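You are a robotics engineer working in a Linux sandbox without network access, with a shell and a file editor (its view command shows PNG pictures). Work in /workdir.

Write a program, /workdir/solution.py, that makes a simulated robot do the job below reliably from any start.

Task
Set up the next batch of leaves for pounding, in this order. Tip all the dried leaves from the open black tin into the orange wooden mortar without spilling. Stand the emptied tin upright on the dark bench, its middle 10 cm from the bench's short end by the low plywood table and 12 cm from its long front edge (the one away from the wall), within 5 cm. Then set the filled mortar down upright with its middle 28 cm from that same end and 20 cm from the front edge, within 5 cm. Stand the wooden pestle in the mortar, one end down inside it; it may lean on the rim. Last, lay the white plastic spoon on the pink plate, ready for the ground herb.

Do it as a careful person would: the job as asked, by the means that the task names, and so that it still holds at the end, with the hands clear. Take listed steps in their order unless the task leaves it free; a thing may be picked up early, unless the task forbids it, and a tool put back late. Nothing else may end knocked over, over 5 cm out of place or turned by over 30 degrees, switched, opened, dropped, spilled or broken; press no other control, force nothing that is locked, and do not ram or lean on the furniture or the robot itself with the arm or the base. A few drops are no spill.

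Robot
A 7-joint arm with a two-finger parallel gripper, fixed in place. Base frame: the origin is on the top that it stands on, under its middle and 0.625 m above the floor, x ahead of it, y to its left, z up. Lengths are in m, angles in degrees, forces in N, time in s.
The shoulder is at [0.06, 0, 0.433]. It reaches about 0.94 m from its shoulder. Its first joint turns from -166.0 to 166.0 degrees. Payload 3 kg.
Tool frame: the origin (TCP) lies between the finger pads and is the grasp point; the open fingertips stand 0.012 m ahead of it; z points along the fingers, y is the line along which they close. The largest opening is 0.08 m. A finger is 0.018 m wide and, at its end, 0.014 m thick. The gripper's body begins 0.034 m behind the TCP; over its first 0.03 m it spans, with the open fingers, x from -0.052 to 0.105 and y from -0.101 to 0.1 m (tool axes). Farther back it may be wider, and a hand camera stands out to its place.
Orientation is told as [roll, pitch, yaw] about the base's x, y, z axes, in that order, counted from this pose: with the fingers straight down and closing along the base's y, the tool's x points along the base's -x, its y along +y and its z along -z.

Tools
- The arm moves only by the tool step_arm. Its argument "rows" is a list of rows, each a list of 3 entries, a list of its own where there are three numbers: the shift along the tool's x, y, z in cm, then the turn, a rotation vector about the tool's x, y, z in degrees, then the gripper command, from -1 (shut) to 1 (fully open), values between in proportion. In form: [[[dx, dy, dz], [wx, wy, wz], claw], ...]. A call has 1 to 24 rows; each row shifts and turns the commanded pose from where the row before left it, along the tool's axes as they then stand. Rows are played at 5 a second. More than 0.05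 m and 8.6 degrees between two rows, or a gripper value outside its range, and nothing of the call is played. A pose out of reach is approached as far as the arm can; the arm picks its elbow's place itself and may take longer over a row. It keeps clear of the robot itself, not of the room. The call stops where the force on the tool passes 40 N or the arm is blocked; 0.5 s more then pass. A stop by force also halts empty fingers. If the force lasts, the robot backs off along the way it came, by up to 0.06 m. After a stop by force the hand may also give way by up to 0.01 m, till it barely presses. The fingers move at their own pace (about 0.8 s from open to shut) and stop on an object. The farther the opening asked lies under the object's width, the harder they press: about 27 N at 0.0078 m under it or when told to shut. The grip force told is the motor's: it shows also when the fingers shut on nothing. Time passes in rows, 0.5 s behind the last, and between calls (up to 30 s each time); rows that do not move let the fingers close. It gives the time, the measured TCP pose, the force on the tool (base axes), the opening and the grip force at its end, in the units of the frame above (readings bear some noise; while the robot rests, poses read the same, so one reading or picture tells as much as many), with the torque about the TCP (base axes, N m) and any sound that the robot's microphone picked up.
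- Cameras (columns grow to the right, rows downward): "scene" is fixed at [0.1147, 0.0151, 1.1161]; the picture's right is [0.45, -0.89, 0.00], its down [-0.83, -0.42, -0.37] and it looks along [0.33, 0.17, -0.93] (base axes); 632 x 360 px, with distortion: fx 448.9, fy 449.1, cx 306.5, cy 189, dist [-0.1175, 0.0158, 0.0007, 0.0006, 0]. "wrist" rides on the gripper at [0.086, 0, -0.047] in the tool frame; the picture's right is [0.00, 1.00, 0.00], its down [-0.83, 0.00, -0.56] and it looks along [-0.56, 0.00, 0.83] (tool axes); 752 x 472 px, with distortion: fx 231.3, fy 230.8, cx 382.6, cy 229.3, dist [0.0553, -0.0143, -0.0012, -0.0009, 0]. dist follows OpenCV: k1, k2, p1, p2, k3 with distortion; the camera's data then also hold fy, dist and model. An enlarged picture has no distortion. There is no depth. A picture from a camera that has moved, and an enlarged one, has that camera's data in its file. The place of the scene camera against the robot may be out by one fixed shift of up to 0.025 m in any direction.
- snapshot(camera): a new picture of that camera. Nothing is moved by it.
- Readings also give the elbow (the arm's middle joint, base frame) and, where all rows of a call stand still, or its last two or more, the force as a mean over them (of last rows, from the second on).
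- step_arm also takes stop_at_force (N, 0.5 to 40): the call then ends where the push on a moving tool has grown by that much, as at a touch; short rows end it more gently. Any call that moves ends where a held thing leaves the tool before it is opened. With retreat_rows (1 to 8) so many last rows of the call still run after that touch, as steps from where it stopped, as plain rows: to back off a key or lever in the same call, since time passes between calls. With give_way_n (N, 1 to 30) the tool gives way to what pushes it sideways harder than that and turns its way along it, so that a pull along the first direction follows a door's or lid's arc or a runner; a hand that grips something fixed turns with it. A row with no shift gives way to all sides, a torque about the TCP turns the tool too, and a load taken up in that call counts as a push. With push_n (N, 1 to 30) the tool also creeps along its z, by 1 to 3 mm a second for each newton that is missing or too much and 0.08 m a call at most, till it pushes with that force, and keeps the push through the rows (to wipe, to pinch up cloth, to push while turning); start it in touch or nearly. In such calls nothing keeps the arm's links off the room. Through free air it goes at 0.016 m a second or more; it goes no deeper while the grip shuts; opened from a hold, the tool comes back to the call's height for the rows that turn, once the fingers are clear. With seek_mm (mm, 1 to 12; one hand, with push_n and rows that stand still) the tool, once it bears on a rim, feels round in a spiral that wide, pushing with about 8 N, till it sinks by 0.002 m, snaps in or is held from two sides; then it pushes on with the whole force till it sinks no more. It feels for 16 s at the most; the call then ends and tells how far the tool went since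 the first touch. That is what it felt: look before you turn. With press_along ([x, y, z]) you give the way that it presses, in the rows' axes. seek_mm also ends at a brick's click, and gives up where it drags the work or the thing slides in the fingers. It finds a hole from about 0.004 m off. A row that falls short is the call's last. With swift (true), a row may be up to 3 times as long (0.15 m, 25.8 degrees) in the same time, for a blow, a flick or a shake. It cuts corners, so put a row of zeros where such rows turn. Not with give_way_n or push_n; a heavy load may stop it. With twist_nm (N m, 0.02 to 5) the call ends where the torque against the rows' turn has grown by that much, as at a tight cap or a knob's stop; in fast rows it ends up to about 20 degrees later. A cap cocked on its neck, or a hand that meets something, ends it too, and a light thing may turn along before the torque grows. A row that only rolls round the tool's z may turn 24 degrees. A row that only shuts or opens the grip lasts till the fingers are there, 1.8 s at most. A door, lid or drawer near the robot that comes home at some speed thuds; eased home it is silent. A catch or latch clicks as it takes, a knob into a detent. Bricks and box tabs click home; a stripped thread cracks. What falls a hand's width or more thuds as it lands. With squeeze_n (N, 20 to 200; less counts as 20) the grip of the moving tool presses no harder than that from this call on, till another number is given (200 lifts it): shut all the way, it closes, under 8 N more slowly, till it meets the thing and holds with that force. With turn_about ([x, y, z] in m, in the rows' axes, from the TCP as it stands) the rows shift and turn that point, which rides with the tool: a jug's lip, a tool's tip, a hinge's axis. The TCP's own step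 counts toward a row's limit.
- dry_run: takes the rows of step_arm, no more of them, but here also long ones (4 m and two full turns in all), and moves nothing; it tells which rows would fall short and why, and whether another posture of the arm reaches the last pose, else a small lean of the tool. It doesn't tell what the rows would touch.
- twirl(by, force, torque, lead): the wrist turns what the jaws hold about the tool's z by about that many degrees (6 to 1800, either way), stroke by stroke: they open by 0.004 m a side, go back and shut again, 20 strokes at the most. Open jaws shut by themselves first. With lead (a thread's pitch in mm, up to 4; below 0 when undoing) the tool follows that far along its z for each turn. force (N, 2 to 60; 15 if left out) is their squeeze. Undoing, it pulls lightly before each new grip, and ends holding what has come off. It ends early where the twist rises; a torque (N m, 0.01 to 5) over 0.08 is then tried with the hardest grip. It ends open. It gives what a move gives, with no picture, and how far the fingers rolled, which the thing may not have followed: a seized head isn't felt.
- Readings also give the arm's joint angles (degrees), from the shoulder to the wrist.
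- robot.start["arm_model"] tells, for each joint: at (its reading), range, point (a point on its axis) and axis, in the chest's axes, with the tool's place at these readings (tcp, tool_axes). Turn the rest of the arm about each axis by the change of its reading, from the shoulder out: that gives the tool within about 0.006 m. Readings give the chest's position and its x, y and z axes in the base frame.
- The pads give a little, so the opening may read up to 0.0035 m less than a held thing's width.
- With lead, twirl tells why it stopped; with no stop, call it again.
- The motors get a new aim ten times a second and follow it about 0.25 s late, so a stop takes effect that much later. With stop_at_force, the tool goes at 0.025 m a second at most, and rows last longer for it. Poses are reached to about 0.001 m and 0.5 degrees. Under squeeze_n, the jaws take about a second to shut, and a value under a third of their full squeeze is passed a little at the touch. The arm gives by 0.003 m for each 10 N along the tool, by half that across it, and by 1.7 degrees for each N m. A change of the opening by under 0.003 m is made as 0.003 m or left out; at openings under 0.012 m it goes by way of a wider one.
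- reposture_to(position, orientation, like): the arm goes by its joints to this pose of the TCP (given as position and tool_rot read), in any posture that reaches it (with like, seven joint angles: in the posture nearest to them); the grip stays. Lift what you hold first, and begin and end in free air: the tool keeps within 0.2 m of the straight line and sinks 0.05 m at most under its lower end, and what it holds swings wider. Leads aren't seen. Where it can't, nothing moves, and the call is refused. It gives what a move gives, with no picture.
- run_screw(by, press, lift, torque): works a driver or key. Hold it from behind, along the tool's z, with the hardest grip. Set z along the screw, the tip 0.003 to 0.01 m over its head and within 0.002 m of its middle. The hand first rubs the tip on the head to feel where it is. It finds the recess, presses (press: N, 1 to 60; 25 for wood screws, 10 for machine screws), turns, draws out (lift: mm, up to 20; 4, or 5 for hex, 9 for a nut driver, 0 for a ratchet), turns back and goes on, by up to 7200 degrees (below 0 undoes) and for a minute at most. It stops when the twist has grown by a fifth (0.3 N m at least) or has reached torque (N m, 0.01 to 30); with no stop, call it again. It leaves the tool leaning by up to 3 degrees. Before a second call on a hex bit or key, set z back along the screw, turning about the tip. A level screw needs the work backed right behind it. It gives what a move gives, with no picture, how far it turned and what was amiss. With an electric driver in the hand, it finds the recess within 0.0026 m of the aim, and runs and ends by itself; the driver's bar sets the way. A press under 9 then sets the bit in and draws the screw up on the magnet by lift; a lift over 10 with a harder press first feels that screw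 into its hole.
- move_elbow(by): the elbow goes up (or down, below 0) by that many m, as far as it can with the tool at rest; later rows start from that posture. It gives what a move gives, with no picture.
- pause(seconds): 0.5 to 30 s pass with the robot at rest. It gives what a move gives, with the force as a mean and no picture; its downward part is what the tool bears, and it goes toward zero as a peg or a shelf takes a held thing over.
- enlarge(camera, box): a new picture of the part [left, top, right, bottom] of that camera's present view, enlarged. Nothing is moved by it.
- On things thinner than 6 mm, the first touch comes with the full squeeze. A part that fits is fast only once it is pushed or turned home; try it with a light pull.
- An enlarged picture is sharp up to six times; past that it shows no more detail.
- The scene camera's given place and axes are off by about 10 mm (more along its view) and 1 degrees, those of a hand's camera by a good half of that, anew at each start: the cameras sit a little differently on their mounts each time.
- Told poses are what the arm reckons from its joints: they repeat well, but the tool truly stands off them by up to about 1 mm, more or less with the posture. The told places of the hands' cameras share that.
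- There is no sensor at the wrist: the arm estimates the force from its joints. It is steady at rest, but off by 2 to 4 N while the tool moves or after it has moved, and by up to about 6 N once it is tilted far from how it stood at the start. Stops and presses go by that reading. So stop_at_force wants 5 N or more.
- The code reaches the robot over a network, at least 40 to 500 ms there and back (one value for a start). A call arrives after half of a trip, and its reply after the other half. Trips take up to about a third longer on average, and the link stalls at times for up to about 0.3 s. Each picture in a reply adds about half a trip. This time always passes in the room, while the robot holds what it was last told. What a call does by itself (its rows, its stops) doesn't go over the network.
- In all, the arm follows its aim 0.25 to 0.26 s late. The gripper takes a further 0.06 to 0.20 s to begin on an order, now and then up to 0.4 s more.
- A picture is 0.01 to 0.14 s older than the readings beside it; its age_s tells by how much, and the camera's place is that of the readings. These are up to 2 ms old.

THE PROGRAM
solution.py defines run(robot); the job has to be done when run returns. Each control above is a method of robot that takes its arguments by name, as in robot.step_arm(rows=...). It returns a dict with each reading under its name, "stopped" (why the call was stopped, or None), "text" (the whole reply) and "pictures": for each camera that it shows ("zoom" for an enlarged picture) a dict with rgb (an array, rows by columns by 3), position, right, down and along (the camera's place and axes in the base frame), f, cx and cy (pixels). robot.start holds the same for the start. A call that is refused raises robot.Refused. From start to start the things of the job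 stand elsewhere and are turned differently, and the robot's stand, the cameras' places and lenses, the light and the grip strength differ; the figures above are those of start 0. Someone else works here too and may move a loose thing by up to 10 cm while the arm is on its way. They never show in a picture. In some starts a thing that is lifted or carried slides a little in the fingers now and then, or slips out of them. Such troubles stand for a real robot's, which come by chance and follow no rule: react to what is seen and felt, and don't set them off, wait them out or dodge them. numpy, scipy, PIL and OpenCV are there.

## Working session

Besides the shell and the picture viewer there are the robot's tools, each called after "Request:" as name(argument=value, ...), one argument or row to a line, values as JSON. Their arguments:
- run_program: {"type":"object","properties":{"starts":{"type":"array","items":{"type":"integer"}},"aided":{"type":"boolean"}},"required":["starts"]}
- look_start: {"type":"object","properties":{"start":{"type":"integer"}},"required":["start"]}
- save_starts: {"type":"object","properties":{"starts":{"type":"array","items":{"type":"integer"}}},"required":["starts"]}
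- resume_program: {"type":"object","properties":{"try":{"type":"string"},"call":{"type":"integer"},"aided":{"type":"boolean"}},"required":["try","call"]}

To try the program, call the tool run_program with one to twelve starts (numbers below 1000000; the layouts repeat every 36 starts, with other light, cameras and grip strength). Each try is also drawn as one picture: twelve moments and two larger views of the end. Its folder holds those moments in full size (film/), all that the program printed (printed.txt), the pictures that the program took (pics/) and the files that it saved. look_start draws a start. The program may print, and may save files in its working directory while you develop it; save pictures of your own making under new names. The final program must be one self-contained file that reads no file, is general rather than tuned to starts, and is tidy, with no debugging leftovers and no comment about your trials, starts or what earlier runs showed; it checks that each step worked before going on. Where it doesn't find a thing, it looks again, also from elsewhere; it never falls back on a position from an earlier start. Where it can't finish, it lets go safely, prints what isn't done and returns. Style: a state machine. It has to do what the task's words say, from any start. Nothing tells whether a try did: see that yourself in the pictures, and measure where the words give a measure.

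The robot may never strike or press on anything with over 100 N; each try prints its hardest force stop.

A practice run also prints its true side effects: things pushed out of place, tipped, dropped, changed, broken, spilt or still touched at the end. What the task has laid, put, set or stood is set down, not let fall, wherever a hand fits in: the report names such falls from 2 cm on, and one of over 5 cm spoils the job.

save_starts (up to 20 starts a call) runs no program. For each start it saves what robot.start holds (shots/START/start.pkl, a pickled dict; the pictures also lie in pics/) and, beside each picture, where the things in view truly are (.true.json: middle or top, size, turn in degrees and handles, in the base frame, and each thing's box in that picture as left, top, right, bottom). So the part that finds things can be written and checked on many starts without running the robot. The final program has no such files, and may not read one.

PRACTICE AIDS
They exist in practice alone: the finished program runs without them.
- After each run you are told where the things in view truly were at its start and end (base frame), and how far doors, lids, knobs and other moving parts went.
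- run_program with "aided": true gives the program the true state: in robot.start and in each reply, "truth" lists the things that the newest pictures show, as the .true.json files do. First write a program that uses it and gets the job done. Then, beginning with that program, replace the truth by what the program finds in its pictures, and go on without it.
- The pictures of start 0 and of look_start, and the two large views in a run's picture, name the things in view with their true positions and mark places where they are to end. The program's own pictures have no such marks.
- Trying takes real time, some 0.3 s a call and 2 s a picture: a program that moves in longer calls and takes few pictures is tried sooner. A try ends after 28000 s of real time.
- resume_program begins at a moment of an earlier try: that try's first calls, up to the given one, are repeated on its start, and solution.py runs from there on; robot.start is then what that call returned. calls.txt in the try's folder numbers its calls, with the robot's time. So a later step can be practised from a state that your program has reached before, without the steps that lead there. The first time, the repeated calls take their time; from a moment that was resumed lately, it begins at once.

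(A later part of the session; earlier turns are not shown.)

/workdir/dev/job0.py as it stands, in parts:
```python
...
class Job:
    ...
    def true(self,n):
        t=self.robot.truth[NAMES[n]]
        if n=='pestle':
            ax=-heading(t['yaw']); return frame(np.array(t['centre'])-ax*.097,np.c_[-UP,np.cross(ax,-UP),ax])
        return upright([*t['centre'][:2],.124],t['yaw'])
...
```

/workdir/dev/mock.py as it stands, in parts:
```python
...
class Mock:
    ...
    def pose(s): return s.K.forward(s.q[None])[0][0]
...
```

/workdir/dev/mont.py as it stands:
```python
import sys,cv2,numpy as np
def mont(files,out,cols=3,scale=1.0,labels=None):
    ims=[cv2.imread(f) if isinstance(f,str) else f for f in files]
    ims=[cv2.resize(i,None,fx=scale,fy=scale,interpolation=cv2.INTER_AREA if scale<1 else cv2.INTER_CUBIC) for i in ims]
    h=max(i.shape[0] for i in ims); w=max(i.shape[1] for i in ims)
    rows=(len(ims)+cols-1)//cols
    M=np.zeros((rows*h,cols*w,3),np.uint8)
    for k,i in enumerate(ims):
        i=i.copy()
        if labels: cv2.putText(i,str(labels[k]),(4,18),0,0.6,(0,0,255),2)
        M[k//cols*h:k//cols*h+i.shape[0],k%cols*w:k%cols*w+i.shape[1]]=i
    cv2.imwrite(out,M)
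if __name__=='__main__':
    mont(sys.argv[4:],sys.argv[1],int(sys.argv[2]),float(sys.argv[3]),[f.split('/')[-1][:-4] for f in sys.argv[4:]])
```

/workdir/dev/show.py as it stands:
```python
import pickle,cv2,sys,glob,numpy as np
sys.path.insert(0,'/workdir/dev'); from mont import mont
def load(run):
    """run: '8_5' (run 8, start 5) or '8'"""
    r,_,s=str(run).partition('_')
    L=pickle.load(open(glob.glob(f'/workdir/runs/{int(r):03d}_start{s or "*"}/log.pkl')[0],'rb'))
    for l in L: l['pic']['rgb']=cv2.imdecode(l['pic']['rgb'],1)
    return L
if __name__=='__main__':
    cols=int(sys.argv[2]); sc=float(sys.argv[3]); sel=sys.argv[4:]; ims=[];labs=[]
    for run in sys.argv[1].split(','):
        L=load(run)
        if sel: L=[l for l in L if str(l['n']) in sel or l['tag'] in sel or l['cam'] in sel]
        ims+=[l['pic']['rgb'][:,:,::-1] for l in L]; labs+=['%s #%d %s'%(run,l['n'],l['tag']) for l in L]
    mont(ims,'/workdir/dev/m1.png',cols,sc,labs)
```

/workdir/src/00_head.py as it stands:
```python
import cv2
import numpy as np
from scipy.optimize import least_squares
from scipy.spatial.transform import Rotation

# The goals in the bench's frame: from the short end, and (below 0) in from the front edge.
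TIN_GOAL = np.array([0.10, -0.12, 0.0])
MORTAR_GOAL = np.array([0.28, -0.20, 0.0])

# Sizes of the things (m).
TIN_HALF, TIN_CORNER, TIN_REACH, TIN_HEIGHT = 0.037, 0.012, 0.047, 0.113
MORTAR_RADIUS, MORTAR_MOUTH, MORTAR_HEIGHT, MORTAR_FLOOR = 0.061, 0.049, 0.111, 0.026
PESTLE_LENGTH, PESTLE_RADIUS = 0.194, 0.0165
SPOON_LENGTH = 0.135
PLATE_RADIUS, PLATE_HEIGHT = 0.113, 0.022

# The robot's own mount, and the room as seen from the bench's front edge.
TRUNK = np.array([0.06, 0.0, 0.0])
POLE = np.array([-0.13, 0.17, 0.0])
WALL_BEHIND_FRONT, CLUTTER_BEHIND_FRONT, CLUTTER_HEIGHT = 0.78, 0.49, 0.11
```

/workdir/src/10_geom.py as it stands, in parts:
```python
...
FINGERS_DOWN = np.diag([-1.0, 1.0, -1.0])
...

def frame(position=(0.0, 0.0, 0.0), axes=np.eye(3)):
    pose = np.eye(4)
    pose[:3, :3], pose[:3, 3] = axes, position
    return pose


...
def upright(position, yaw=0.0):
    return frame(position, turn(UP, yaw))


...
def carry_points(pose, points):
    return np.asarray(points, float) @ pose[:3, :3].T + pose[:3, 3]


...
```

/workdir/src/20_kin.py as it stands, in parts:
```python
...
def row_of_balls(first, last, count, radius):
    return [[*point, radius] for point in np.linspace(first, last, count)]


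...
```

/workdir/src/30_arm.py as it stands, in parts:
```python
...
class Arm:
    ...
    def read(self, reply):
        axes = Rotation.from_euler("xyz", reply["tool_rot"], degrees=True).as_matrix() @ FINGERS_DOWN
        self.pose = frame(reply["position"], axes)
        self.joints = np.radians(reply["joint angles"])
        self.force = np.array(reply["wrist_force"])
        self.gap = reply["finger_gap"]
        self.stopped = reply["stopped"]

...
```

View /workdir/dev/m2.png

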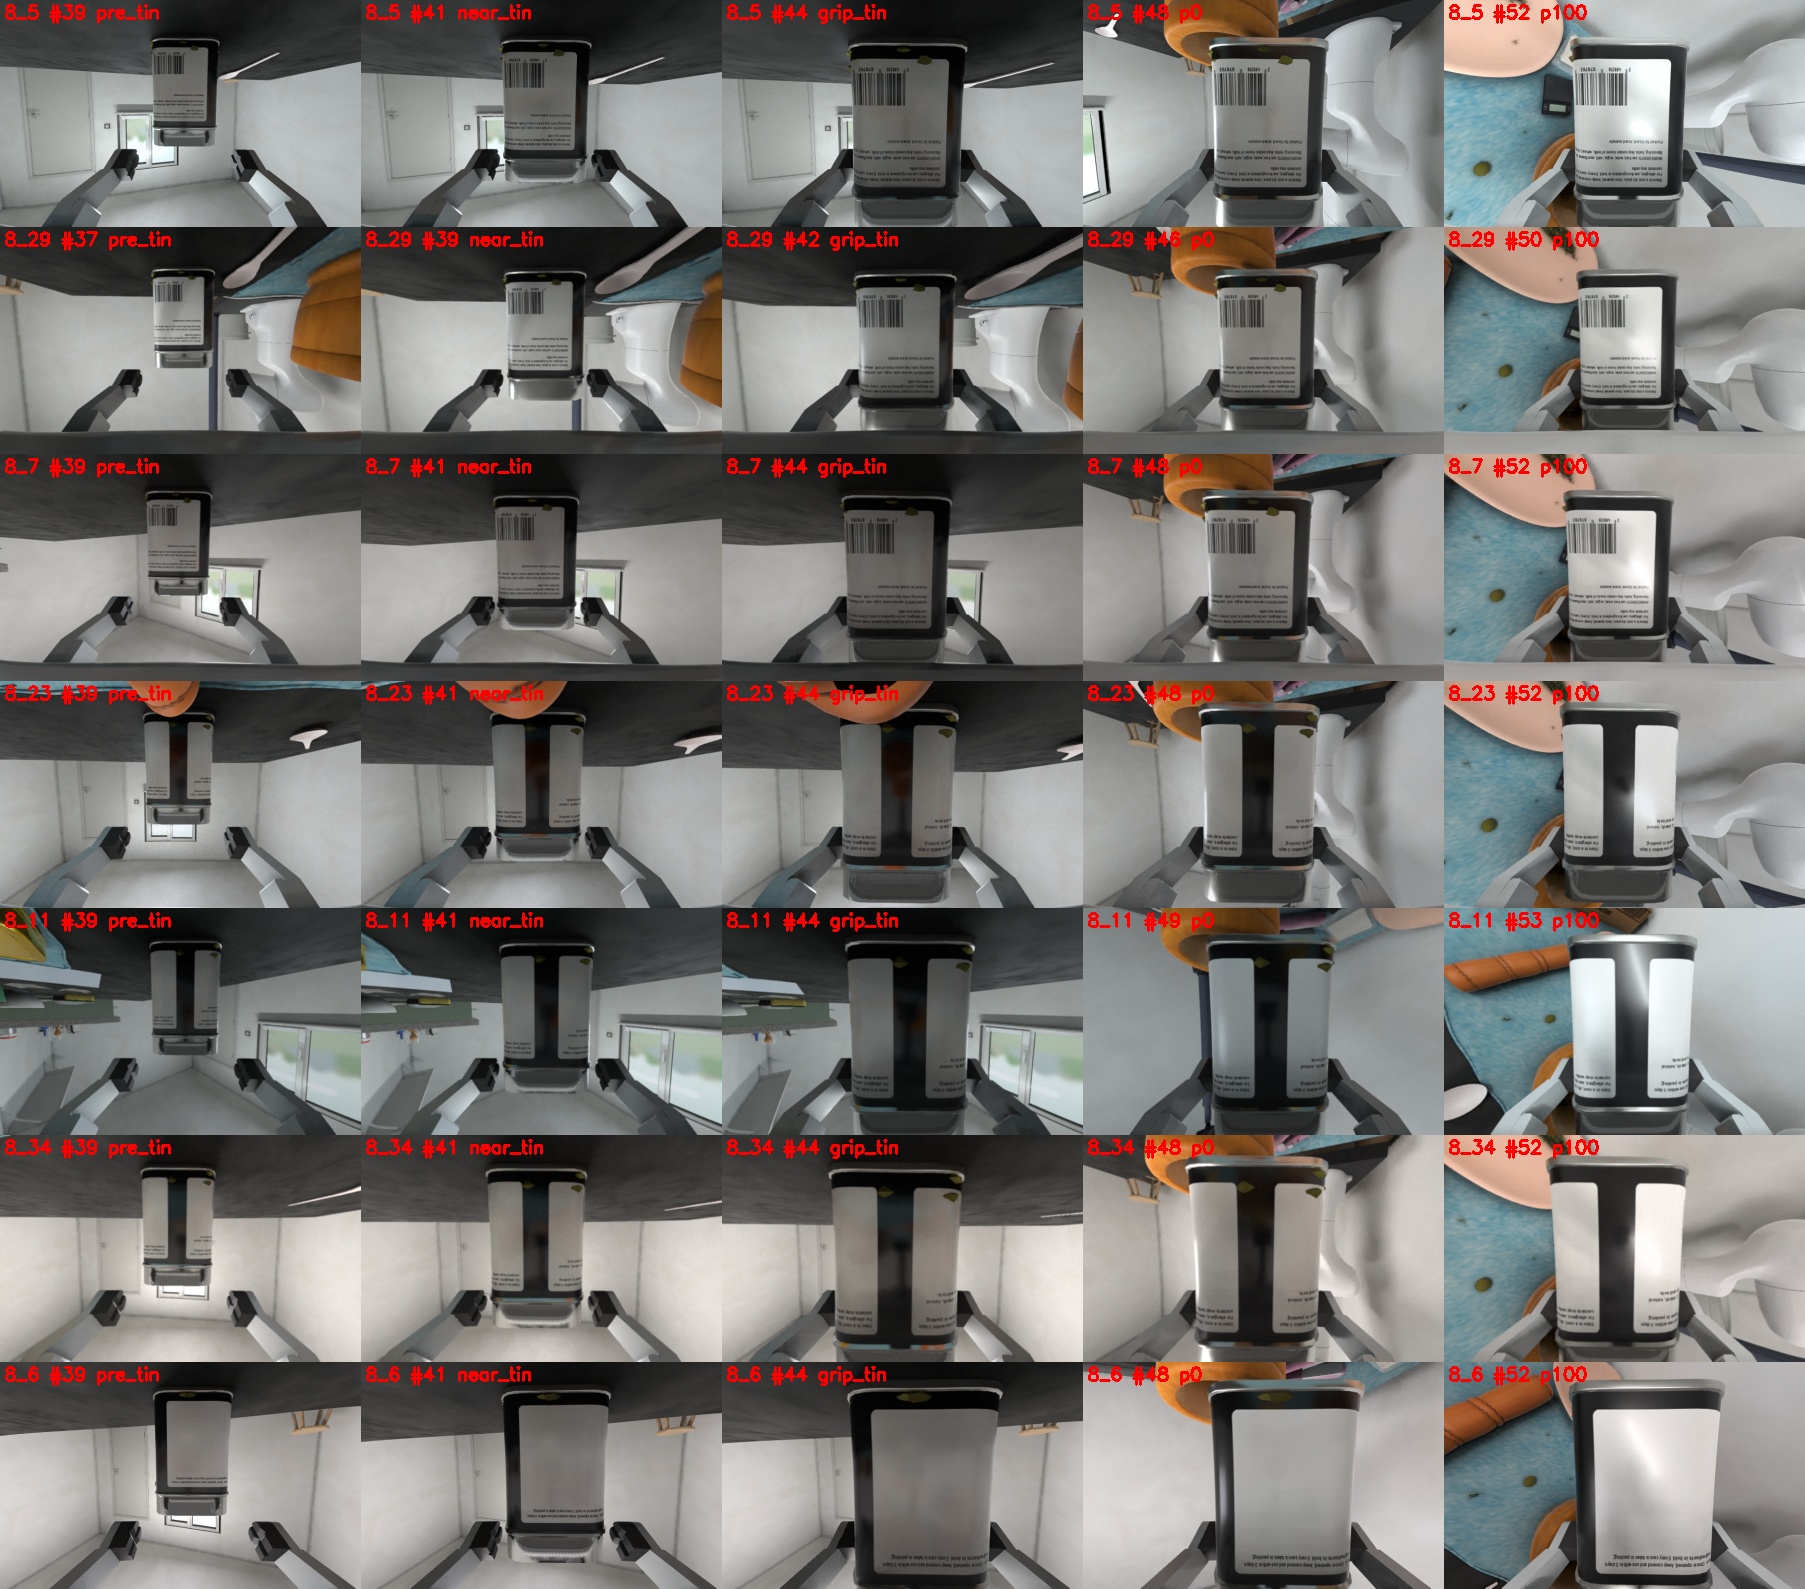

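View /workdir/dev/m1.png

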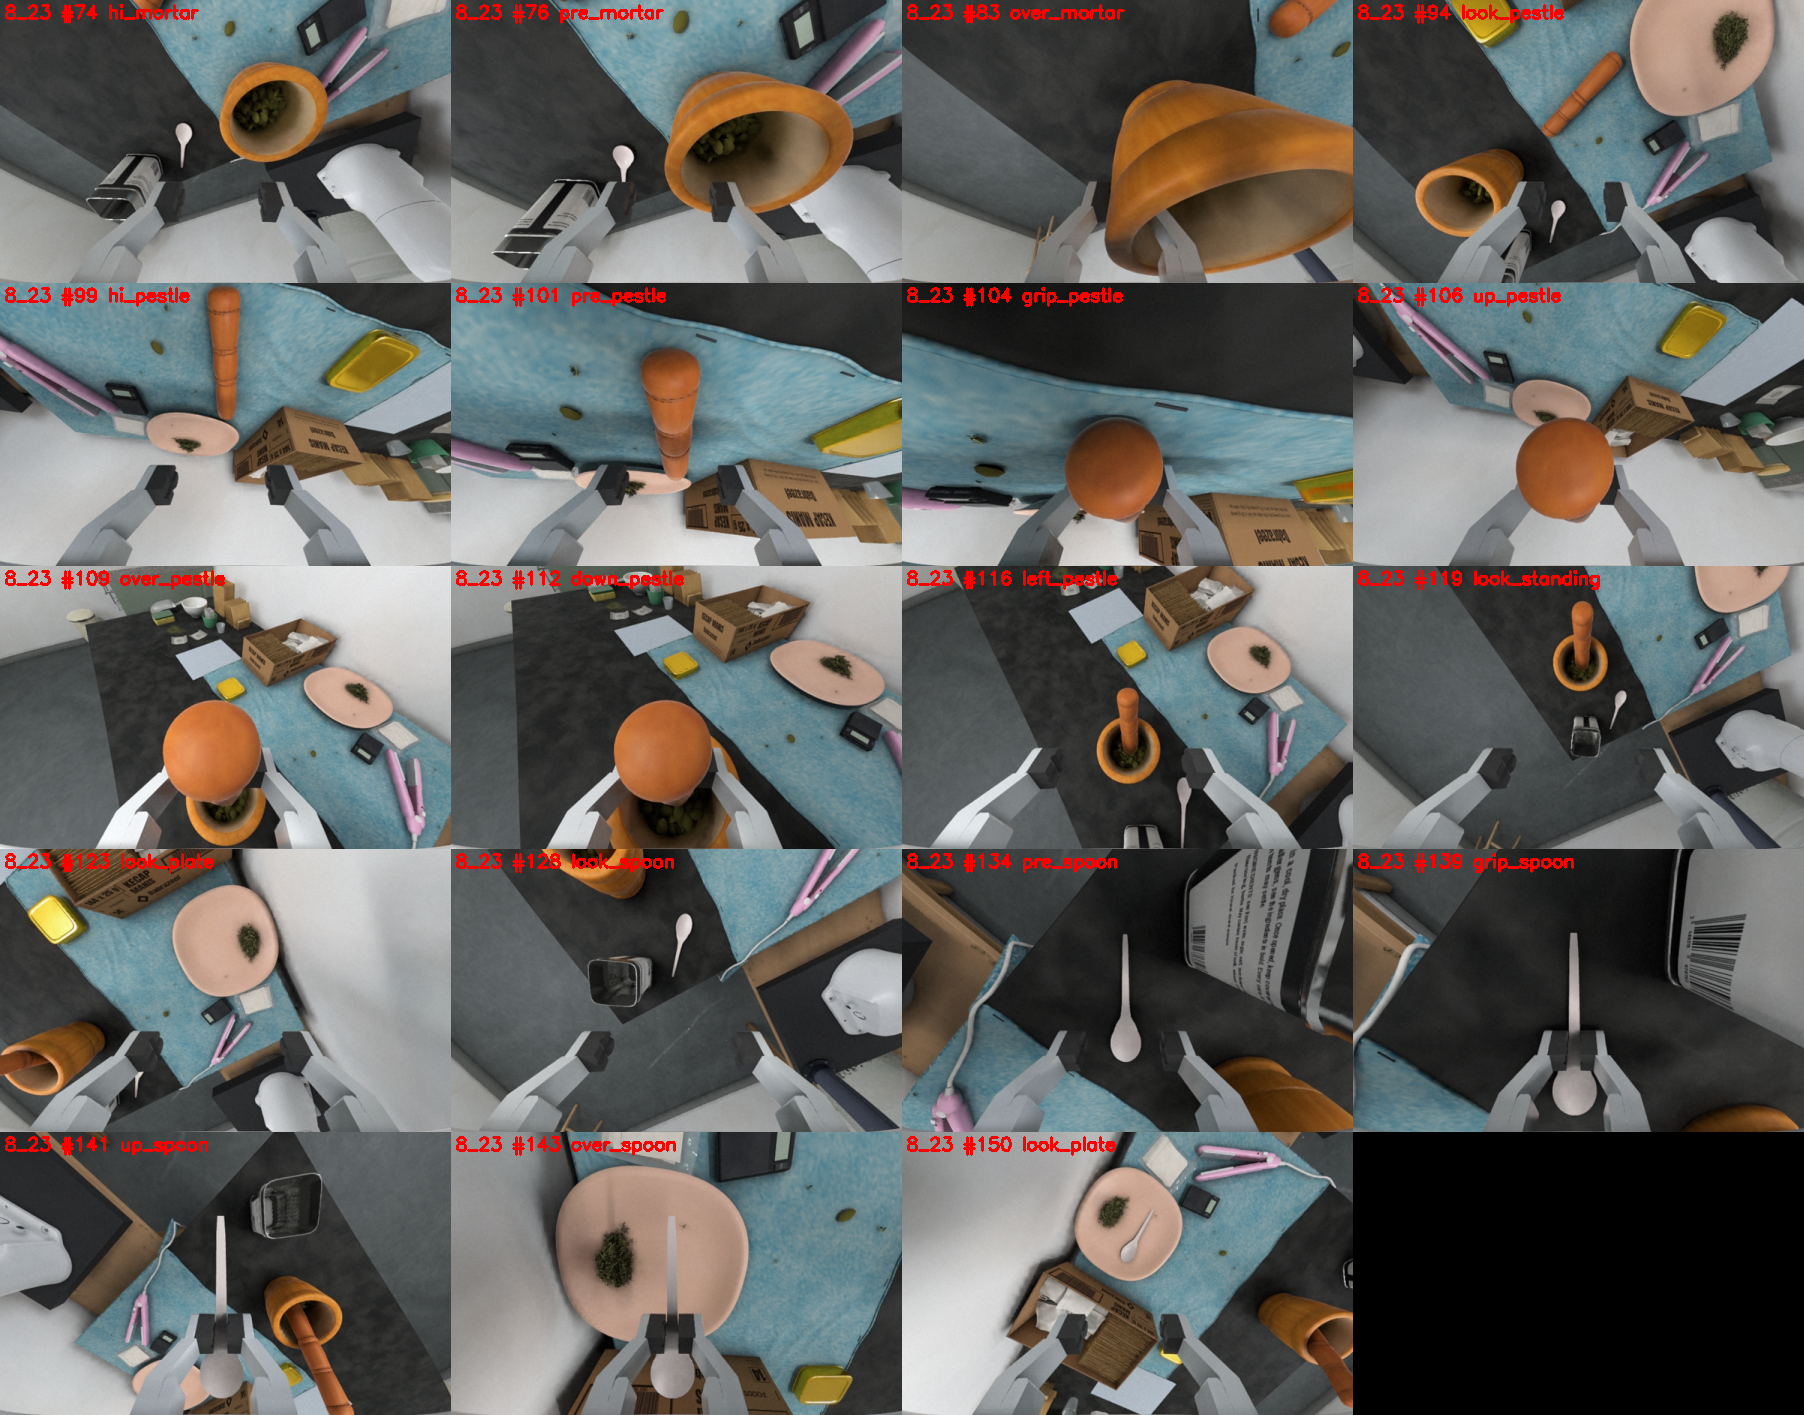

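```bash
cd /workdir && python - <<'E'
import pickle,numpy as np
for n in range(0,40,3):
    s=pickle.load(open(f'shots/{n}/start.pkl','rb')); p=s['pictures']['wrist']
    print(n,{k:(np.round(v,3).tolist() if k not in('model',) else v) for k,v in p.items() if k in('f','fy','cx','cy','dist','model')},p['rgb'].shape,s['position'],s['tool_rot'])
import sys; sys.path.insert(0,'dev'); from show import load
L=load('8_5')
for l in L[8:10]: print({k:v for k,v in l['pic'].items() if k!='rgb'})
E
cat > src/40_view.py <<'E'
# ---------------------------------------------------------------- the hand camera

def finger_balls(gap):
    """Balls (x, y, z, radius in the tool frame) that cover the fingers."""
    return np.array([ball for side in (-1, 1) for ball in row_of_balls(
        [0, side * (gap / 2 + 0.007), 0.004], [0, side * (gap / 2 + 0.03), -0.04], 6, 0.015)])


class View:
    """A picture of the hand camera. The mount corrects its told place; blinds are balls that hide what is behind."""

    def __init__(self, picture, mount, blinds):
        axes = Rotation.from_matrix(np.transpose([picture["right"], picture["down"], picture["along"]]))
        self.told = frame(picture["position"], axes.as_matrix())
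        self.pose = self.told @ mount
        self.picture, self.blinds = picture, blinds
        self.rgb = cv2.GaussianBlur(picture["rgb"].astype(np.float32), (0, 0), 0.6)

    def project(self, points):
        """Columns and rows of the points; far outside the picture where they can't be seen."""
        lens = self.picture
        k1, k2, p1, p2, k3 = lens.get("dist", np.zeros(5))
        sight = points - self.pose[:3, 3]
        x, y, z = np.moveaxis(sight @ self.pose[:3, :3], -1, 0)
        x, y = x / np.maximum(z, 1e-6), y / np.maximum(z, 1e-6)
        r2 = x * x + y * y
        bulge = 1 + r2 * (k1 + r2 * (k2 + r2 * k3))
        columns = lens["cx"] + lens["f"] * (x * bulge + 2 * p1 * x * y + p2 * (r2 + 2 * x * x))
        rows = lens["cy"] + lens.get("fy", lens["f"]) * (y * bulge + 2 * p2 * x * y + p1 * (r2 + 2 * y * y))
        middles = self.blinds[:, :3] - self.pose[:3, 3]
        grazing = np.sqrt(np.sum(middles ** 2, 1) - self.blinds[:, 3] ** 2)
        hidden = ((unit(sight) @ middles.T) > grazing).any(-1)
        return np.where((r2 < 3) & ~hidden, [columns, rows], -9).astype(np.float32)

    def colours(self, points):
        """The colours at a table of points, NaN where they can't be seen."""
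        return cv2.remap(self.rgb, *self.project(points), cv2.INTER_LINEAR, borderValue=(np.nan,) * 3)


def level_grid(corner, size, step):
    """Points of a level rectangle: rows run along y, columns along x."""
    x, y = np.meshgrid(np.arange(0, size[0], step), np.arange(0, size[1], step))
    return corner + np.stack([x, y, 0 * x], -1)


def landmarks(view):
    """Rays (camera's axes) and descriptors of features, taken from the picture as if it looked straight down."""
    corner, step = np.array([-1.5, -1.5, -1.0]), 1 / 300
    grey = view.colours(view.pose[:3, 3] + level_grid(corner, (3, 3), step)).mean(-1)
    seen = cv2.erode(np.isfinite(grey).astype(np.uint8), np.ones((15, 15)))
    grey = np.sqrt(255 * np.nan_to_num(grey, nan=80)).astype(np.uint8)
    points, descriptors = cv2.SIFT_create(contrastThreshold=0.012, enable_precise_upscale=True).detectAndCompute(grey, seen)
    rays = corner + step * np.array([[*point.pt, 0] for point in points])
    return unit(rays) @ view.pose[:3, :3], descriptors


def calibrate(views):
    """The camera's true mount, and the height of the bench, from features that several views share."""
    marks = [landmarks(view) for view in views]
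    pairs, rays = [], []
    for a, b in combinations(range(len(views)), 2):
        for best, second in cv2.BFMatcher().knnMatch(marks[a][1], marks[b][1], k=2):
            if best.distance < 0.75 * second.distance:
                pairs.append((a, b))
                rays.append((marks[a][0][best.queryIdx], marks[b][0][best.trainIdx]))
    told, rays = np.array([view.told for view in views])[np.array(pairs)], np.array(rays)

    def mount(values):
        return frame(values[:3], Rotation.from_rotvec(values[3:]).as_matrix())

    def sights(values):
        poses = told @ mount(values)
        first, second = np.einsum("nkij,nkj->kni", poses[..., :3, :3], rays)
        return poses[:, 0, :3, 3], poses[:, 1, :3, 3] - poses[:, 0, :3, 3], first, second

    def misses(values):
        _, base, first, second = sights(values)
        normals = np.cross(base, first), np.cross(base, second)
        return np.sum(normals[0] * second, 1) / np.sqrt(np.sum(normals[0] ** 2 + normals[1] ** 2, 1))

    values = np.zeros(6)
    for spread in (0.02, 0.008, 0.004, 0.002, 0.001):
        kept = np.abs(misses(values)) < 4 * spread
        values = least_squares(lambda trial: np.r_[misses(trial)[kept], 0.05 * trial], values,
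                               loss="cauchy", f_scale=spread, x_scale=0.01).x
    origins, base, first, second = (part[kept] for part in sights(values))
    across = np.cross(first, second)
    heights = origins[:, 2] + first[:, 2] * np.sum(np.cross(base, second) * across, 1) / np.sum(across ** 2, 1)
    near = np.abs(heights[:, None] - heights) < 0.004
    level = near[np.argmax(near.sum(1))]
    return mount(values), np.median(heights[level]), level.sum()


E
python - <<'E'
import re
p='/workdir/src/10_geom.py'; s=open(p).read()
s=s.replace('''def frame(position''','''def unit(vectors):
    return vectors / np.linalg.norm(vectors, axis=-1, keepdims=True)


def frame(position''',1); open(p,'w').write(s)
p='/workdir/src/00_head.py'; s=open(p).read()
s='from itertools import combinations, product\n\n'+s; open(p,'w').write(s)
E
cat > dev/lib.py <<'E'
import glob,sys,time,pickle,os
sys.path.insert(0,'/workdir/dev')
from show import load
from mont import mont
for f in sorted(glob.glob('/workdir/src/[0-6]*.py')): exec(compile(open(f).read(),f,'exec'))
np.set_printoptions(precision=4,suppress=True,linewidth=160)
RUNS=['8_5','8_29','8_7','8_19','8_23','8_11','8_34','8_6']
NAMES=dict(tin='dried leaf tin',mortar='wooden mortar',pestle='wooden pestle',spoon='plastic spoon',plate='pink plate')
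def toolof(l): return frame(l['last']['position'],Rotation.from_euler("xyz", l['last']["tool_rot"], degrees=True).as_matrix() @ FINGERS_DOWN)
def viewof(l,mount=np.eye(4),extra=None):
    b=finger_balls(l['last']['finger_gap'])
    if extra is not None: b=np.vstack([b,extra])
    return View(l['pic'],mount,np.c_[carry_points(toolof(l),b[:,:3]),b[:,3]])
def truth(l,n):
    for t in l['truth'] or []:
        if t['name']==NAMES[n]: return t
def mounts(): return pickle.load(open('/workdir/dev/mounts.pkl','rb'))
def u8(c): return np.nan_to_num(c).clip(0,255).astype(np.uint8)[:,:,::-1].copy()
E
cat > /tmp/t.py <<'E'
import sys; sys.path.insert(0,'/workdir/dev')
from lib import *
M={}
for r in RUNS:
    L=load(r); V=[viewof(l) for l in L if l['tag']=='survey']
    t=time.time(); m,h,n=calibrate(V); M[r]=(m,h)
    f=lambda m: np.r_[m[:3,3]*1000,Rotation.from_matrix(m[:3,:3]).as_rotvec(degrees=True)].round(2)
    print(r,f(m),round(h,4),n,'%.1fs'%(time.time()-t))
    for sub in ([0,1,2,5,6],[0,1,2,4,5],[1,3,4,6,7]):
        m2,h,n=calibrate([V[i] for i in sub]); print('     ',sub,(f(m2)-f(m)).round(2),round(h,4),n)
pickle.dump(M,open('/workdir/dev/mounts.pkl','wb'))
E
python /tmp/t.py
```

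```text
0 {'f': 231.3, 'cx': 382.6, 'cy': 229.3, 'fy': 230.8, 'dist': [0.055, -0.014, -0.001, -0.001, 0.0], 'model': 'radial'} (472, 752, 3) [0.1394, 0.4303, 0.512] [-0.2, -0.1, 0.0]
3 {'f': 231.3, 'cx': 382.6, 'cy': 229.3, 'fy': 230.8, 'dist': [0.055, -0.014, -0.001, -0.001, 0.0], 'model': 'radial'} (472, 752, 3) [0.1583, 0.3869, 0.5216] [-0.1, 0.0, 0.0]
6 {'f': 231.3, 'cx': 382.6, 'cy': 229.3, 'fy': 230.8, 'dist': [0.055, -0.014, -0.001, -0.001, 0.0], 'model': 'radial'} (472, 752, 3) [0.2845, 0.3927, 0.5412] [-0.1, 0.0, 0.0]
9 {'f': 231.3, 'cx': 382.6, 'cy': 229.3, 'fy': 230.8, 'dist': [0.055, -0.014, -0.001, -0.001, 0.0], 'model': 'radial'} (472, 752, 3) [0.3271, -0.0765, 0.6124] [0.0, 0.0, 0.0]
12 {'f': 231.3, 'cx': 382.6, 'cy': 229.3, 'fy': 230.8, 'dist': [0.055, -0.014, -0.001, -0.001, 0.0], 'model': 'radial'} (472, 752, 3) [0.4881, -0.0103, 0.572] [0.0, 0.0, 0.0]
15 {'f': 231.3, 'cx': 382.6, 'cy': 229.3, 'fy': 230.8, 'dist': [0.055, -0.014, -0.001, -0.001, 0.0], 'model': 'radial'} (472, 752, 3) [0.4005, 0.0899, 0.5068] [0.0, 0.0, -0.1]
18 {'f': 231.3, 'cx': 382.6, 'cy': 229.3, 'fy': 230.8, 'dist': [0.055, -0.014, -0.001, -0.001, 0.0], 'model': 'radial'} (472, 752, 3) [0.4244, 0.1871, 0.5469] [0.1, -0.1, -0.1]
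21 {'f': 231.3, 'cx': 382.6, 'cy': 229.3, 'fy': 230.8, 'dist': [0.055, -0.014, -0.001, -0.001, 0.0], 'model': 'radial'} (472, 752, 3) [0.362, 0.0948, 0.6089] [0.0, -0.1, 0.1]
24 {'f': 231.3, 'cx': 382.6, 'cy': 229.3, 'fy': 230.8, 'dist': [0.055, -0.014, -0.001, -0.001, 0.0], 'model': 'radial'} (472, 752, 3) [0.4554, 0.2322, 0.546] [0.0, 0.0, -0.1]
27 {'f': 231.3, 'cx': 382.6, 'cy': 229.3, 'fy': 230.8, 'dist': [0.055, -0.014, -0.001, -0.001, 0.0], 'model': 'radial'} (472, 752, 3) [0.5282, 0.0616, 0.5903] [0.0, 0.0, 0.0]
30 {'f': 231.3, 'cx': 382.6, 'cy': 229.3, 'fy': 230.8, 'dist': [0.055, -0.014, -0.001, -0.001, 0.0], 'model': 'radial'} (472, 752, 3) [0.3248, -0.0871, 0.5863] [0.0, 0.0, 0.0]
33 {'f': 231.3, 'cx': 382.6, 'cy': 229.3, 'fy': 230.8, 'dist': [0.055, -0.014, -0.001, -0.001, 0.0], 'model': 'radial'} (472, 752, 3) [0.3901, 0.1227, 0.5942] [0.0, -0.1, 0.0]
36 {'f': 231.3, 'cx': 382.6, 'cy': 229.3, 'fy': 230.8, 'dist': [0.055, -0.014, -0.001, -0.001, 0.0], 'model': 'radial'} (472, 752, 3) [0.6942, -0.0159, 0.5263] [0.0, 0.0, 0.0]
39 {'f': 231.3, 'cx': 382.6, 'cy': 229.3, 'fy': 230.8, 'dist': [0.055, -0.014, -0.001, -0.001, 0.0], 'model': 'radial'} (472, 752, 3) [0.4264, 0.0126, 0.5125] [0.0, 0.0, -0.1]
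{'position': array([0.3756, 0.154 , 0.4752]), 'right': array([-0.5003,  0.8659,  0.001 ]), 'down': array([0.8393, 0.4847, 0.2462]), 'along': array([ 0.2126,  0.124 , -0.9692]), 'f': 231.3, 'cx': 382.6, 'cy': 229.3, 'fy': 230.8, 'dist': array([ 0.0553, -0.0143, -0.0012, -0.0009,  0.    ]), 'model': 'radial', 'age_s': 0.027}
{'position': array([0.3756, 0.154 , 0.4752]), 'right': array([-0.5003,  0.8659,  0.001 ]), 'down': array([0.8393, 0.4847, 0.2462]), 'along': array([ 0.2126,  0.124 , -0.9692]), 'f': 672.7, 'cx': 378.8, 'cy': 422.7, 'age_s': 0.043}
8_5 [-0.35  1.12  1.83  0.11 -0.09 -0.3 ] 0.1254 847 5.1s
      [0, 1, 2, 5, 6] [-0.08  1.34  1.71  0.17  0.01  0.06] 0.1255 312
      [0, 1, 2, 4, 5] [ 0.36  0.5   0.9   0.04 -0.05  0.18] 0.1257 388
      [1, 3, 4, 6, 7] [ 0.19 -0.46 -0.5  -0.05 -0.01 -0.07] 0.1252 287
8_29 [ 0.93  4.89 -7.26  0.38 -0.27  0.23] 0.1246 573 5.1s
      [0, 1, 2, 5, 6] [ 0.04 -0.05  1.81  0.03 -0.01  0.  ] 0.124 180
      [0, 1, 2, 4, 5] [ 0.31  0.1   0.57  0.02 -0.05  0.08] 0.125 260
      [1, 3, 4, 6, 7] [ 0.33 -0.65 -0.32 -0.12 -0.02 -0.02] 0.1251 220
8_7 [ 6.22  3.82 -5.1  -0.19  0.04 -0.45] 0.125 557 4.9s
      [0, 1, 2, 5, 6] [ 0.26  0.43  0.39  0.06 -0.02  0.15] 0.1255 216
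      [0, 1, 2, 4, 5] [ 0.26 -0.08 -0.68 -0.03 -0.02  0.16] 0.1244 240
      [1, 3, 4, 6, 7] [ 0.12 -0.11  0.11 -0.01 -0.01 -0.06] 0.1252 226
8_19 [ 2.93  1.47  7.52  0.41 -0.23 -0.66] 0.1255 729 5.1s
      [0, 1, 2, 5, 6] [ 0.02  0.43 -1.07  0.03  0.01  0.09] 0.1258 250
      [0, 1, 2, 4, 5] [-0.04  0.31  0.11  0.04  0.01 -0.02] 0.1257 307
      [1, 3, 4, 6, 7] [ 0.02 -0.08 -0.01  0.   -0.01 -0.01] 0.1256 267
8_23 [ 5.04  2.64  3.2  -0.78  0.21 -0.25] 0.1255 691 3.6s
      [0, 1, 2, 5, 6] [ 0.41 -1.23 -0.07 -0.16 -0.04  0.01] 0.1257 272
      [0, 1, 2, 4, 5] [-0.34  0.04  0.75  0.01  0.06 -0.15] 0.126 304
      [1, 3, 4, 6, 7] [ 0.22  0.34  0.57  0.08 -0.01  0.02] 0.1241 229
8_11 [-2.06  1.75  5.65  0.05 -0.06 -0.15] 0.1254 450 4.6s
      [0, 1, 2, 5, 6] [ 0.67  0.66 -0.28  0.1  -0.08 -0.03] 0.1266 208
      [0, 1, 2, 4, 5] [ 0.16  0.07 -0.62  0.01 -0.01 -0.1 ] 0.1257 197
      [1, 3, 4, 6, 7] [-0.26 -0.91  1.13 -0.08  0.03  0.01] 0.124 148
8_34 [ 5.73 -0.07 10.03  0.36 -0.03 -0.49] 0.1252 490 4.9s
      [0, 1, 2, 5, 6] [ 0.91  0.6  -0.68  0.09 -0.08  0.09] 0.1253 171
      [0, 1, 2, 4, 5] [ 0.36  0.34 -1.89  0.04 -0.02  0.02] 0.1247 208
      [1, 3, 4, 6, 7] [-0.14 -0.79  0.74 -0.08  0.01 -0.01] 0.1246 197
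8_6 [-7.98 -1.14 15.57 -0.3  -0.03 -0.05] 0.1254 1003 5.2s
      [0, 1, 2, 5, 6] [ 0.06  0.29  1.27  0.05 -0.01  0.02] 0.1252 352
      [0, 1, 2, 4, 5] [ 0.26 -0.2   0.6  -0.03 -0.03  0.14] 0.1254 450
      [1, 3, 4, 6, 7] [ 0.36 -0.19 -0.35 -0.03 -0.03 -0.05] 0.1256 354
```

```bash
cd /workdir && cat > /tmp/t.py <<'E'
import sys; sys.path.insert(0,'/workdir/dev')
from lib import *
M=mounts(); rows={}
for r in RUNS:
    L=load(r); m,h=M[r]; done=set()
    for l in L:
        n=l['tag'][5:-1]
        if l['tag'].startswith('look_') and l['tag'].endswith('z') and n in NAMES and n not in done:
            done.add(n); t=truth(l,n); z,half={'tin':(.237,.05),'mortar':(.236,.075),'pestle':(.141,.11),'spoon':(.129,.075),'plate':(.147,.125)}[n]
            P=upright([*t['centre'][:2],z],t['yaw']); g=carry_points(P,level_grid(np.array([-half,-half,0]),(2*half-1e-9,2*half-1e-9),half/250))
            rows.setdefault(n,[]).append(viewof(l,m).colours(g))
ims=[]
for n,v in rows.items():
    half={'tin':.05,'mortar':.075,'pestle':.11,'spoon':.075,'plate':.125}[n]
    for im in (np.nanmean(v,0),):
        im=u8(im)
        for k in range(-12,13):
            x=int(round(250+k*.01/half*250)); 
            cv2.line(im,(x,246),(x,254),(0,0,255) if k%5 else (0,255,0),1); cv2.line(im,(246,x),(254,x),(0,0,255) if k%5 else (0,255,0),1)
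        ims.append(im)
pickle.dump({n:np.nanmean(v,0) for n,v in rows.items()},open('/tmp/means.pkl','wb'))
mont(ims,'/workdir/dev/m1.png',3,1,list(rows))
E
python /tmp/t.py 2>&1 | grep -v Warn
```

```text
  for im in (np.nanmean(v,0),):
  pickle.dump({n:np.nanmean(v,0) for n,v in rows.items()},open('/tmp/means.pkl','wb'))
```

View /workdir/dev/m1.png

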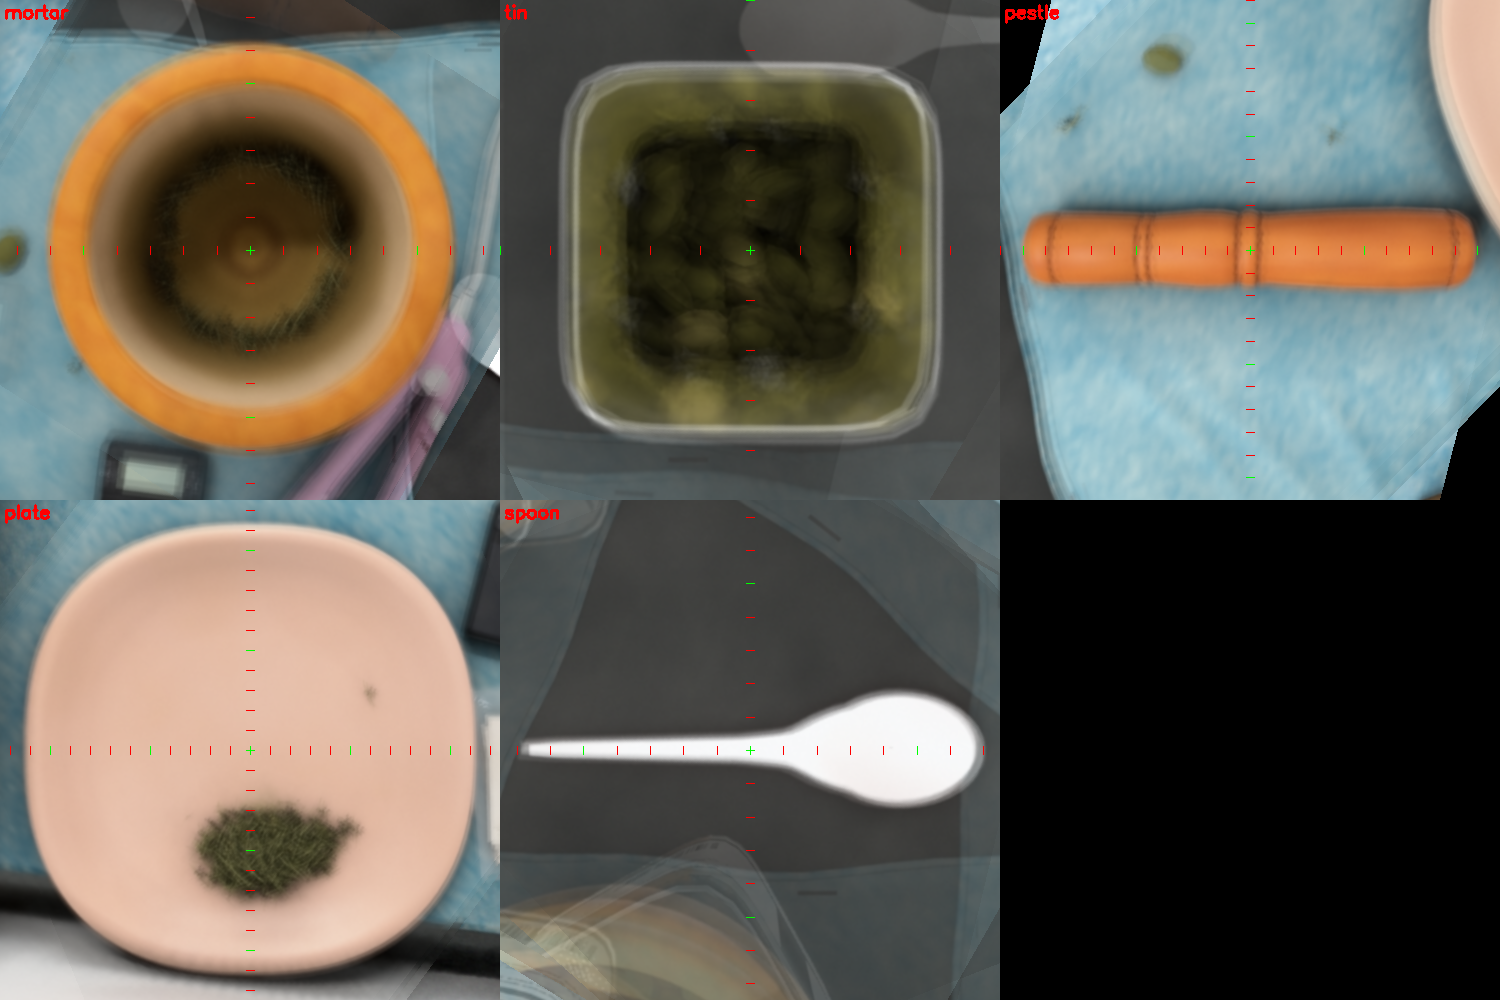

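```bash
cd /workdir && python - <<'E'
import json,collections
S=collections.defaultdict(list)
for n in range(40):
    T={t['name']:t for c in ('scene','wrist') for t in json.load(open(f'shots/{n}/pics/000_{c}.true.json'))['things']}
    for k,t in T.items(): S[k].append((n,tuple(t['size']),tuple(t.get('foot_top_z',()))))
for k,v in S.items():
    c=collections.defaultdict(list)
    for n,s,z in v: c[(s,z)].append(n)
    print(k)
    for s,ns in sorted(c.items()): print('   ',s,ns if len(ns)<12 else len(ns))
E
```

```text
Traceback (most recent call last):
  File "<stdin>", line 5, in <module>
KeyError: 'size'
```

```bash
cd /workdir && python - <<'E'
import json,collections
S=collections.defaultdict(list)
for n in range(40):
    T={t['name']:t for c in ('scene','wrist') for t in json.load(open(f'shots/{n}/pics/000_{c}.true.json'))['things']}
    for k,t in T.items(): S[k].append((n,tuple(t.get('size',())),tuple(t.get('foot_top_z',()))))
for k,v in S.items():
    c=collections.defaultdict(list)
    for n,s,z in v: c[(s,z)].append(n)
    print(k)
    for s,ns in sorted(c.items()): print('   ',s,ns if len(ns)<12 else len(ns))
E
cat > /tmp/t.py <<'E'
import sys; sys.path.insert(0,'/workdir/dev')
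from lib import *
for r in RUNS:
    L=load(r); l=[l for l in L if l['tag']=='look_tin'][0]; print(r,truth(l,'tin'),truth(L[0],'spoon')['size'])
E
python /tmp/t.py
```

```text
dried leaf tin
    ((0.074, 0.074, 0.113), (0.124, 0.237)) 40
wooden mortar
    ((0.123, 0.121, 0.111), (0.125, 0.236)) 40
bench front strip
    ((1.2, 0.25), ()) 40
wooden pestle
    ((0.194, 0.035, 0.035), (0.121, 0.162)) 40
mortar
    ((0.064, 0.064), ()) 33
plastic spoon
    ((0.135, 0.03, 0.009), (0.117, 0.135)) 34
    ((0.135, 0.03, 0.009), (0.118, 0.135)) [6, 14, 20, 21, 27, 33]
pink plate
    ((0.226, 0.226, 0.022), (0.125, 0.147)) 40
sealer jaw
    ((), ()) [1, 11, 13, 15, 17, 18, 28, 29, 35, 37, 39]
pocket scale
    ((0.044, 0.073, 0.014), (0.125, 0.139)) 13
heat sealer
    ((0.178, 0.025, 0.019), (0.125, 0.144)) [1, 13, 15, 17, 18, 28, 29, 35, 39]
filter bag pack
    ((0.072, 0.1, 0.007), (0.125, 0.132)) [1, 11, 13, 15, 17, 29, 39]
scale tare key
    ((), ()) 13
scale power key
    ((), ()) [12, 13, 24, 28, 29, 34, 37, 39]
stacked drawstring tea bag
    ((0.056, 0.07, 0.008), (0.174, 0.185)) [36]
    ((0.056, 0.07, 0.008), (0.189, 0.22)) [12, 37, 39]
    ((0.056, 0.07, 0.008), (0.198, 0.206)) [29, 34]
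sealer power key
    ((), ()) [13, 15, 18, 28, 29, 35, 39]
sealed sachet
    ((0.006, 0.105, 0.084), (0.129, 0.213)) [34, 36]
    ((0.006, 0.105, 0.085), (0.129, 0.214)) [37]
8_5 {'name': 'dried leaf tin', 'centre': [0.539, 0.431, 0.181], 'size': [0.074, 0.074, 0.113], 'yaw': -79.0, 'tilt': 0, 'foot_top_z': [0.124, 0.237]} [0.135, 0.03, 0.009]
8_29 {'name': 'dried leaf tin', 'centre': [0.328, 0.348, 0.181], 'size': [0.074, 0.074, 0.113], 'yaw': 0.0, 'tilt': 0, 'foot_top_z': [0.124, 0.237]} [0.135, 0.03, 0.009]
8_7 {'name': 'dried leaf tin', 'centre': [0.64, 0.436, 0.181], 'size': [0.074, 0.074, 0.113], 'yaw': -116.0, 'tilt': 0, 'foot_top_z': [0.124, 0.237]} [0.135, 0.03, 0.009]
8_19 {'name': 'dried leaf tin', 'centre': [0.645, 0.472, 0.181], 'size': [0.074, 0.074, 0.113], 'yaw': -6.0, 'tilt': 0, 'foot_top_z': [0.124, 0.237]} [0.135, 0.03, 0.009]
8_23 {'name': 'dried leaf tin', 'centre': [0.55, 0.31, 0.181], 'size': [0.074, 0.074, 0.113], 'yaw': 180.0, 'tilt': 0, 'foot_top_z': [0.124, 0.237]} [0.135, 0.03, 0.009]
8_11 {'name': 'dried leaf tin', 'centre': [0.731, 0.374, 0.181], 'size': [0.074, 0.074, 0.113], 'yaw': 128.0, 'tilt': 0, 'foot_top_z': [0.124, 0.237]} [0.135, 0.03, 0.009]
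8_34 {'name': 'dried leaf tin', 'centre': [0.644, 0.328, 0.181], 'size': [0.074, 0.074, 0.113], 'yaw': 176.0, 'tilt': 0, 'foot_top_z': [0.124, 0.237]} [0.135, 0.03, 0.009]
8_6 {'name': 'dried leaf tin', 'centre': [0.467, 0.53, 0.181], 'size': [0.074, 0.074, 0.113], 'yaw': 76.0, 'tilt': 0, 'foot_top_z': [0.124, 0.237]} [0.135, 0.03, 0.009]
```

```bash
cd /workdir && cat > /tmp/t.py <<'E'
import sys; sys.path.insert(0,'/workdir/dev')
from lib import *
M=mounts(); ims=[]; labs=[]
for r in RUNS:
    L=load(r); m,h=M[r]
    for tag in ('look_tin','look_tinz'):
        l=[l for l in L if l['tag']==tag][0]; t=truth(l,'tin'); half=.05
        P=upright([*t['centre'][:2],.237],t['yaw']); g=carry_points(P,level_grid(np.array([-half,-half,0]),(2*half-1e-9,2*half-1e-9),half/150))
        v=viewof(l,m); im=u8(v.colours(g)); cv2.rectangle(im,(150-108,150-108),(150+108,150+108),(0,0,255),1); ims.append(im); labs.append('%s %.0f %.3f'%(r,l['pic']['f'],v.pose[2,3]-.237))
mont(ims,'/workdir/dev/m1.png',4,1,labs)
E
python /tmp/t.py 2>&1 | grep -v Warn
```

```text
(no output)
```

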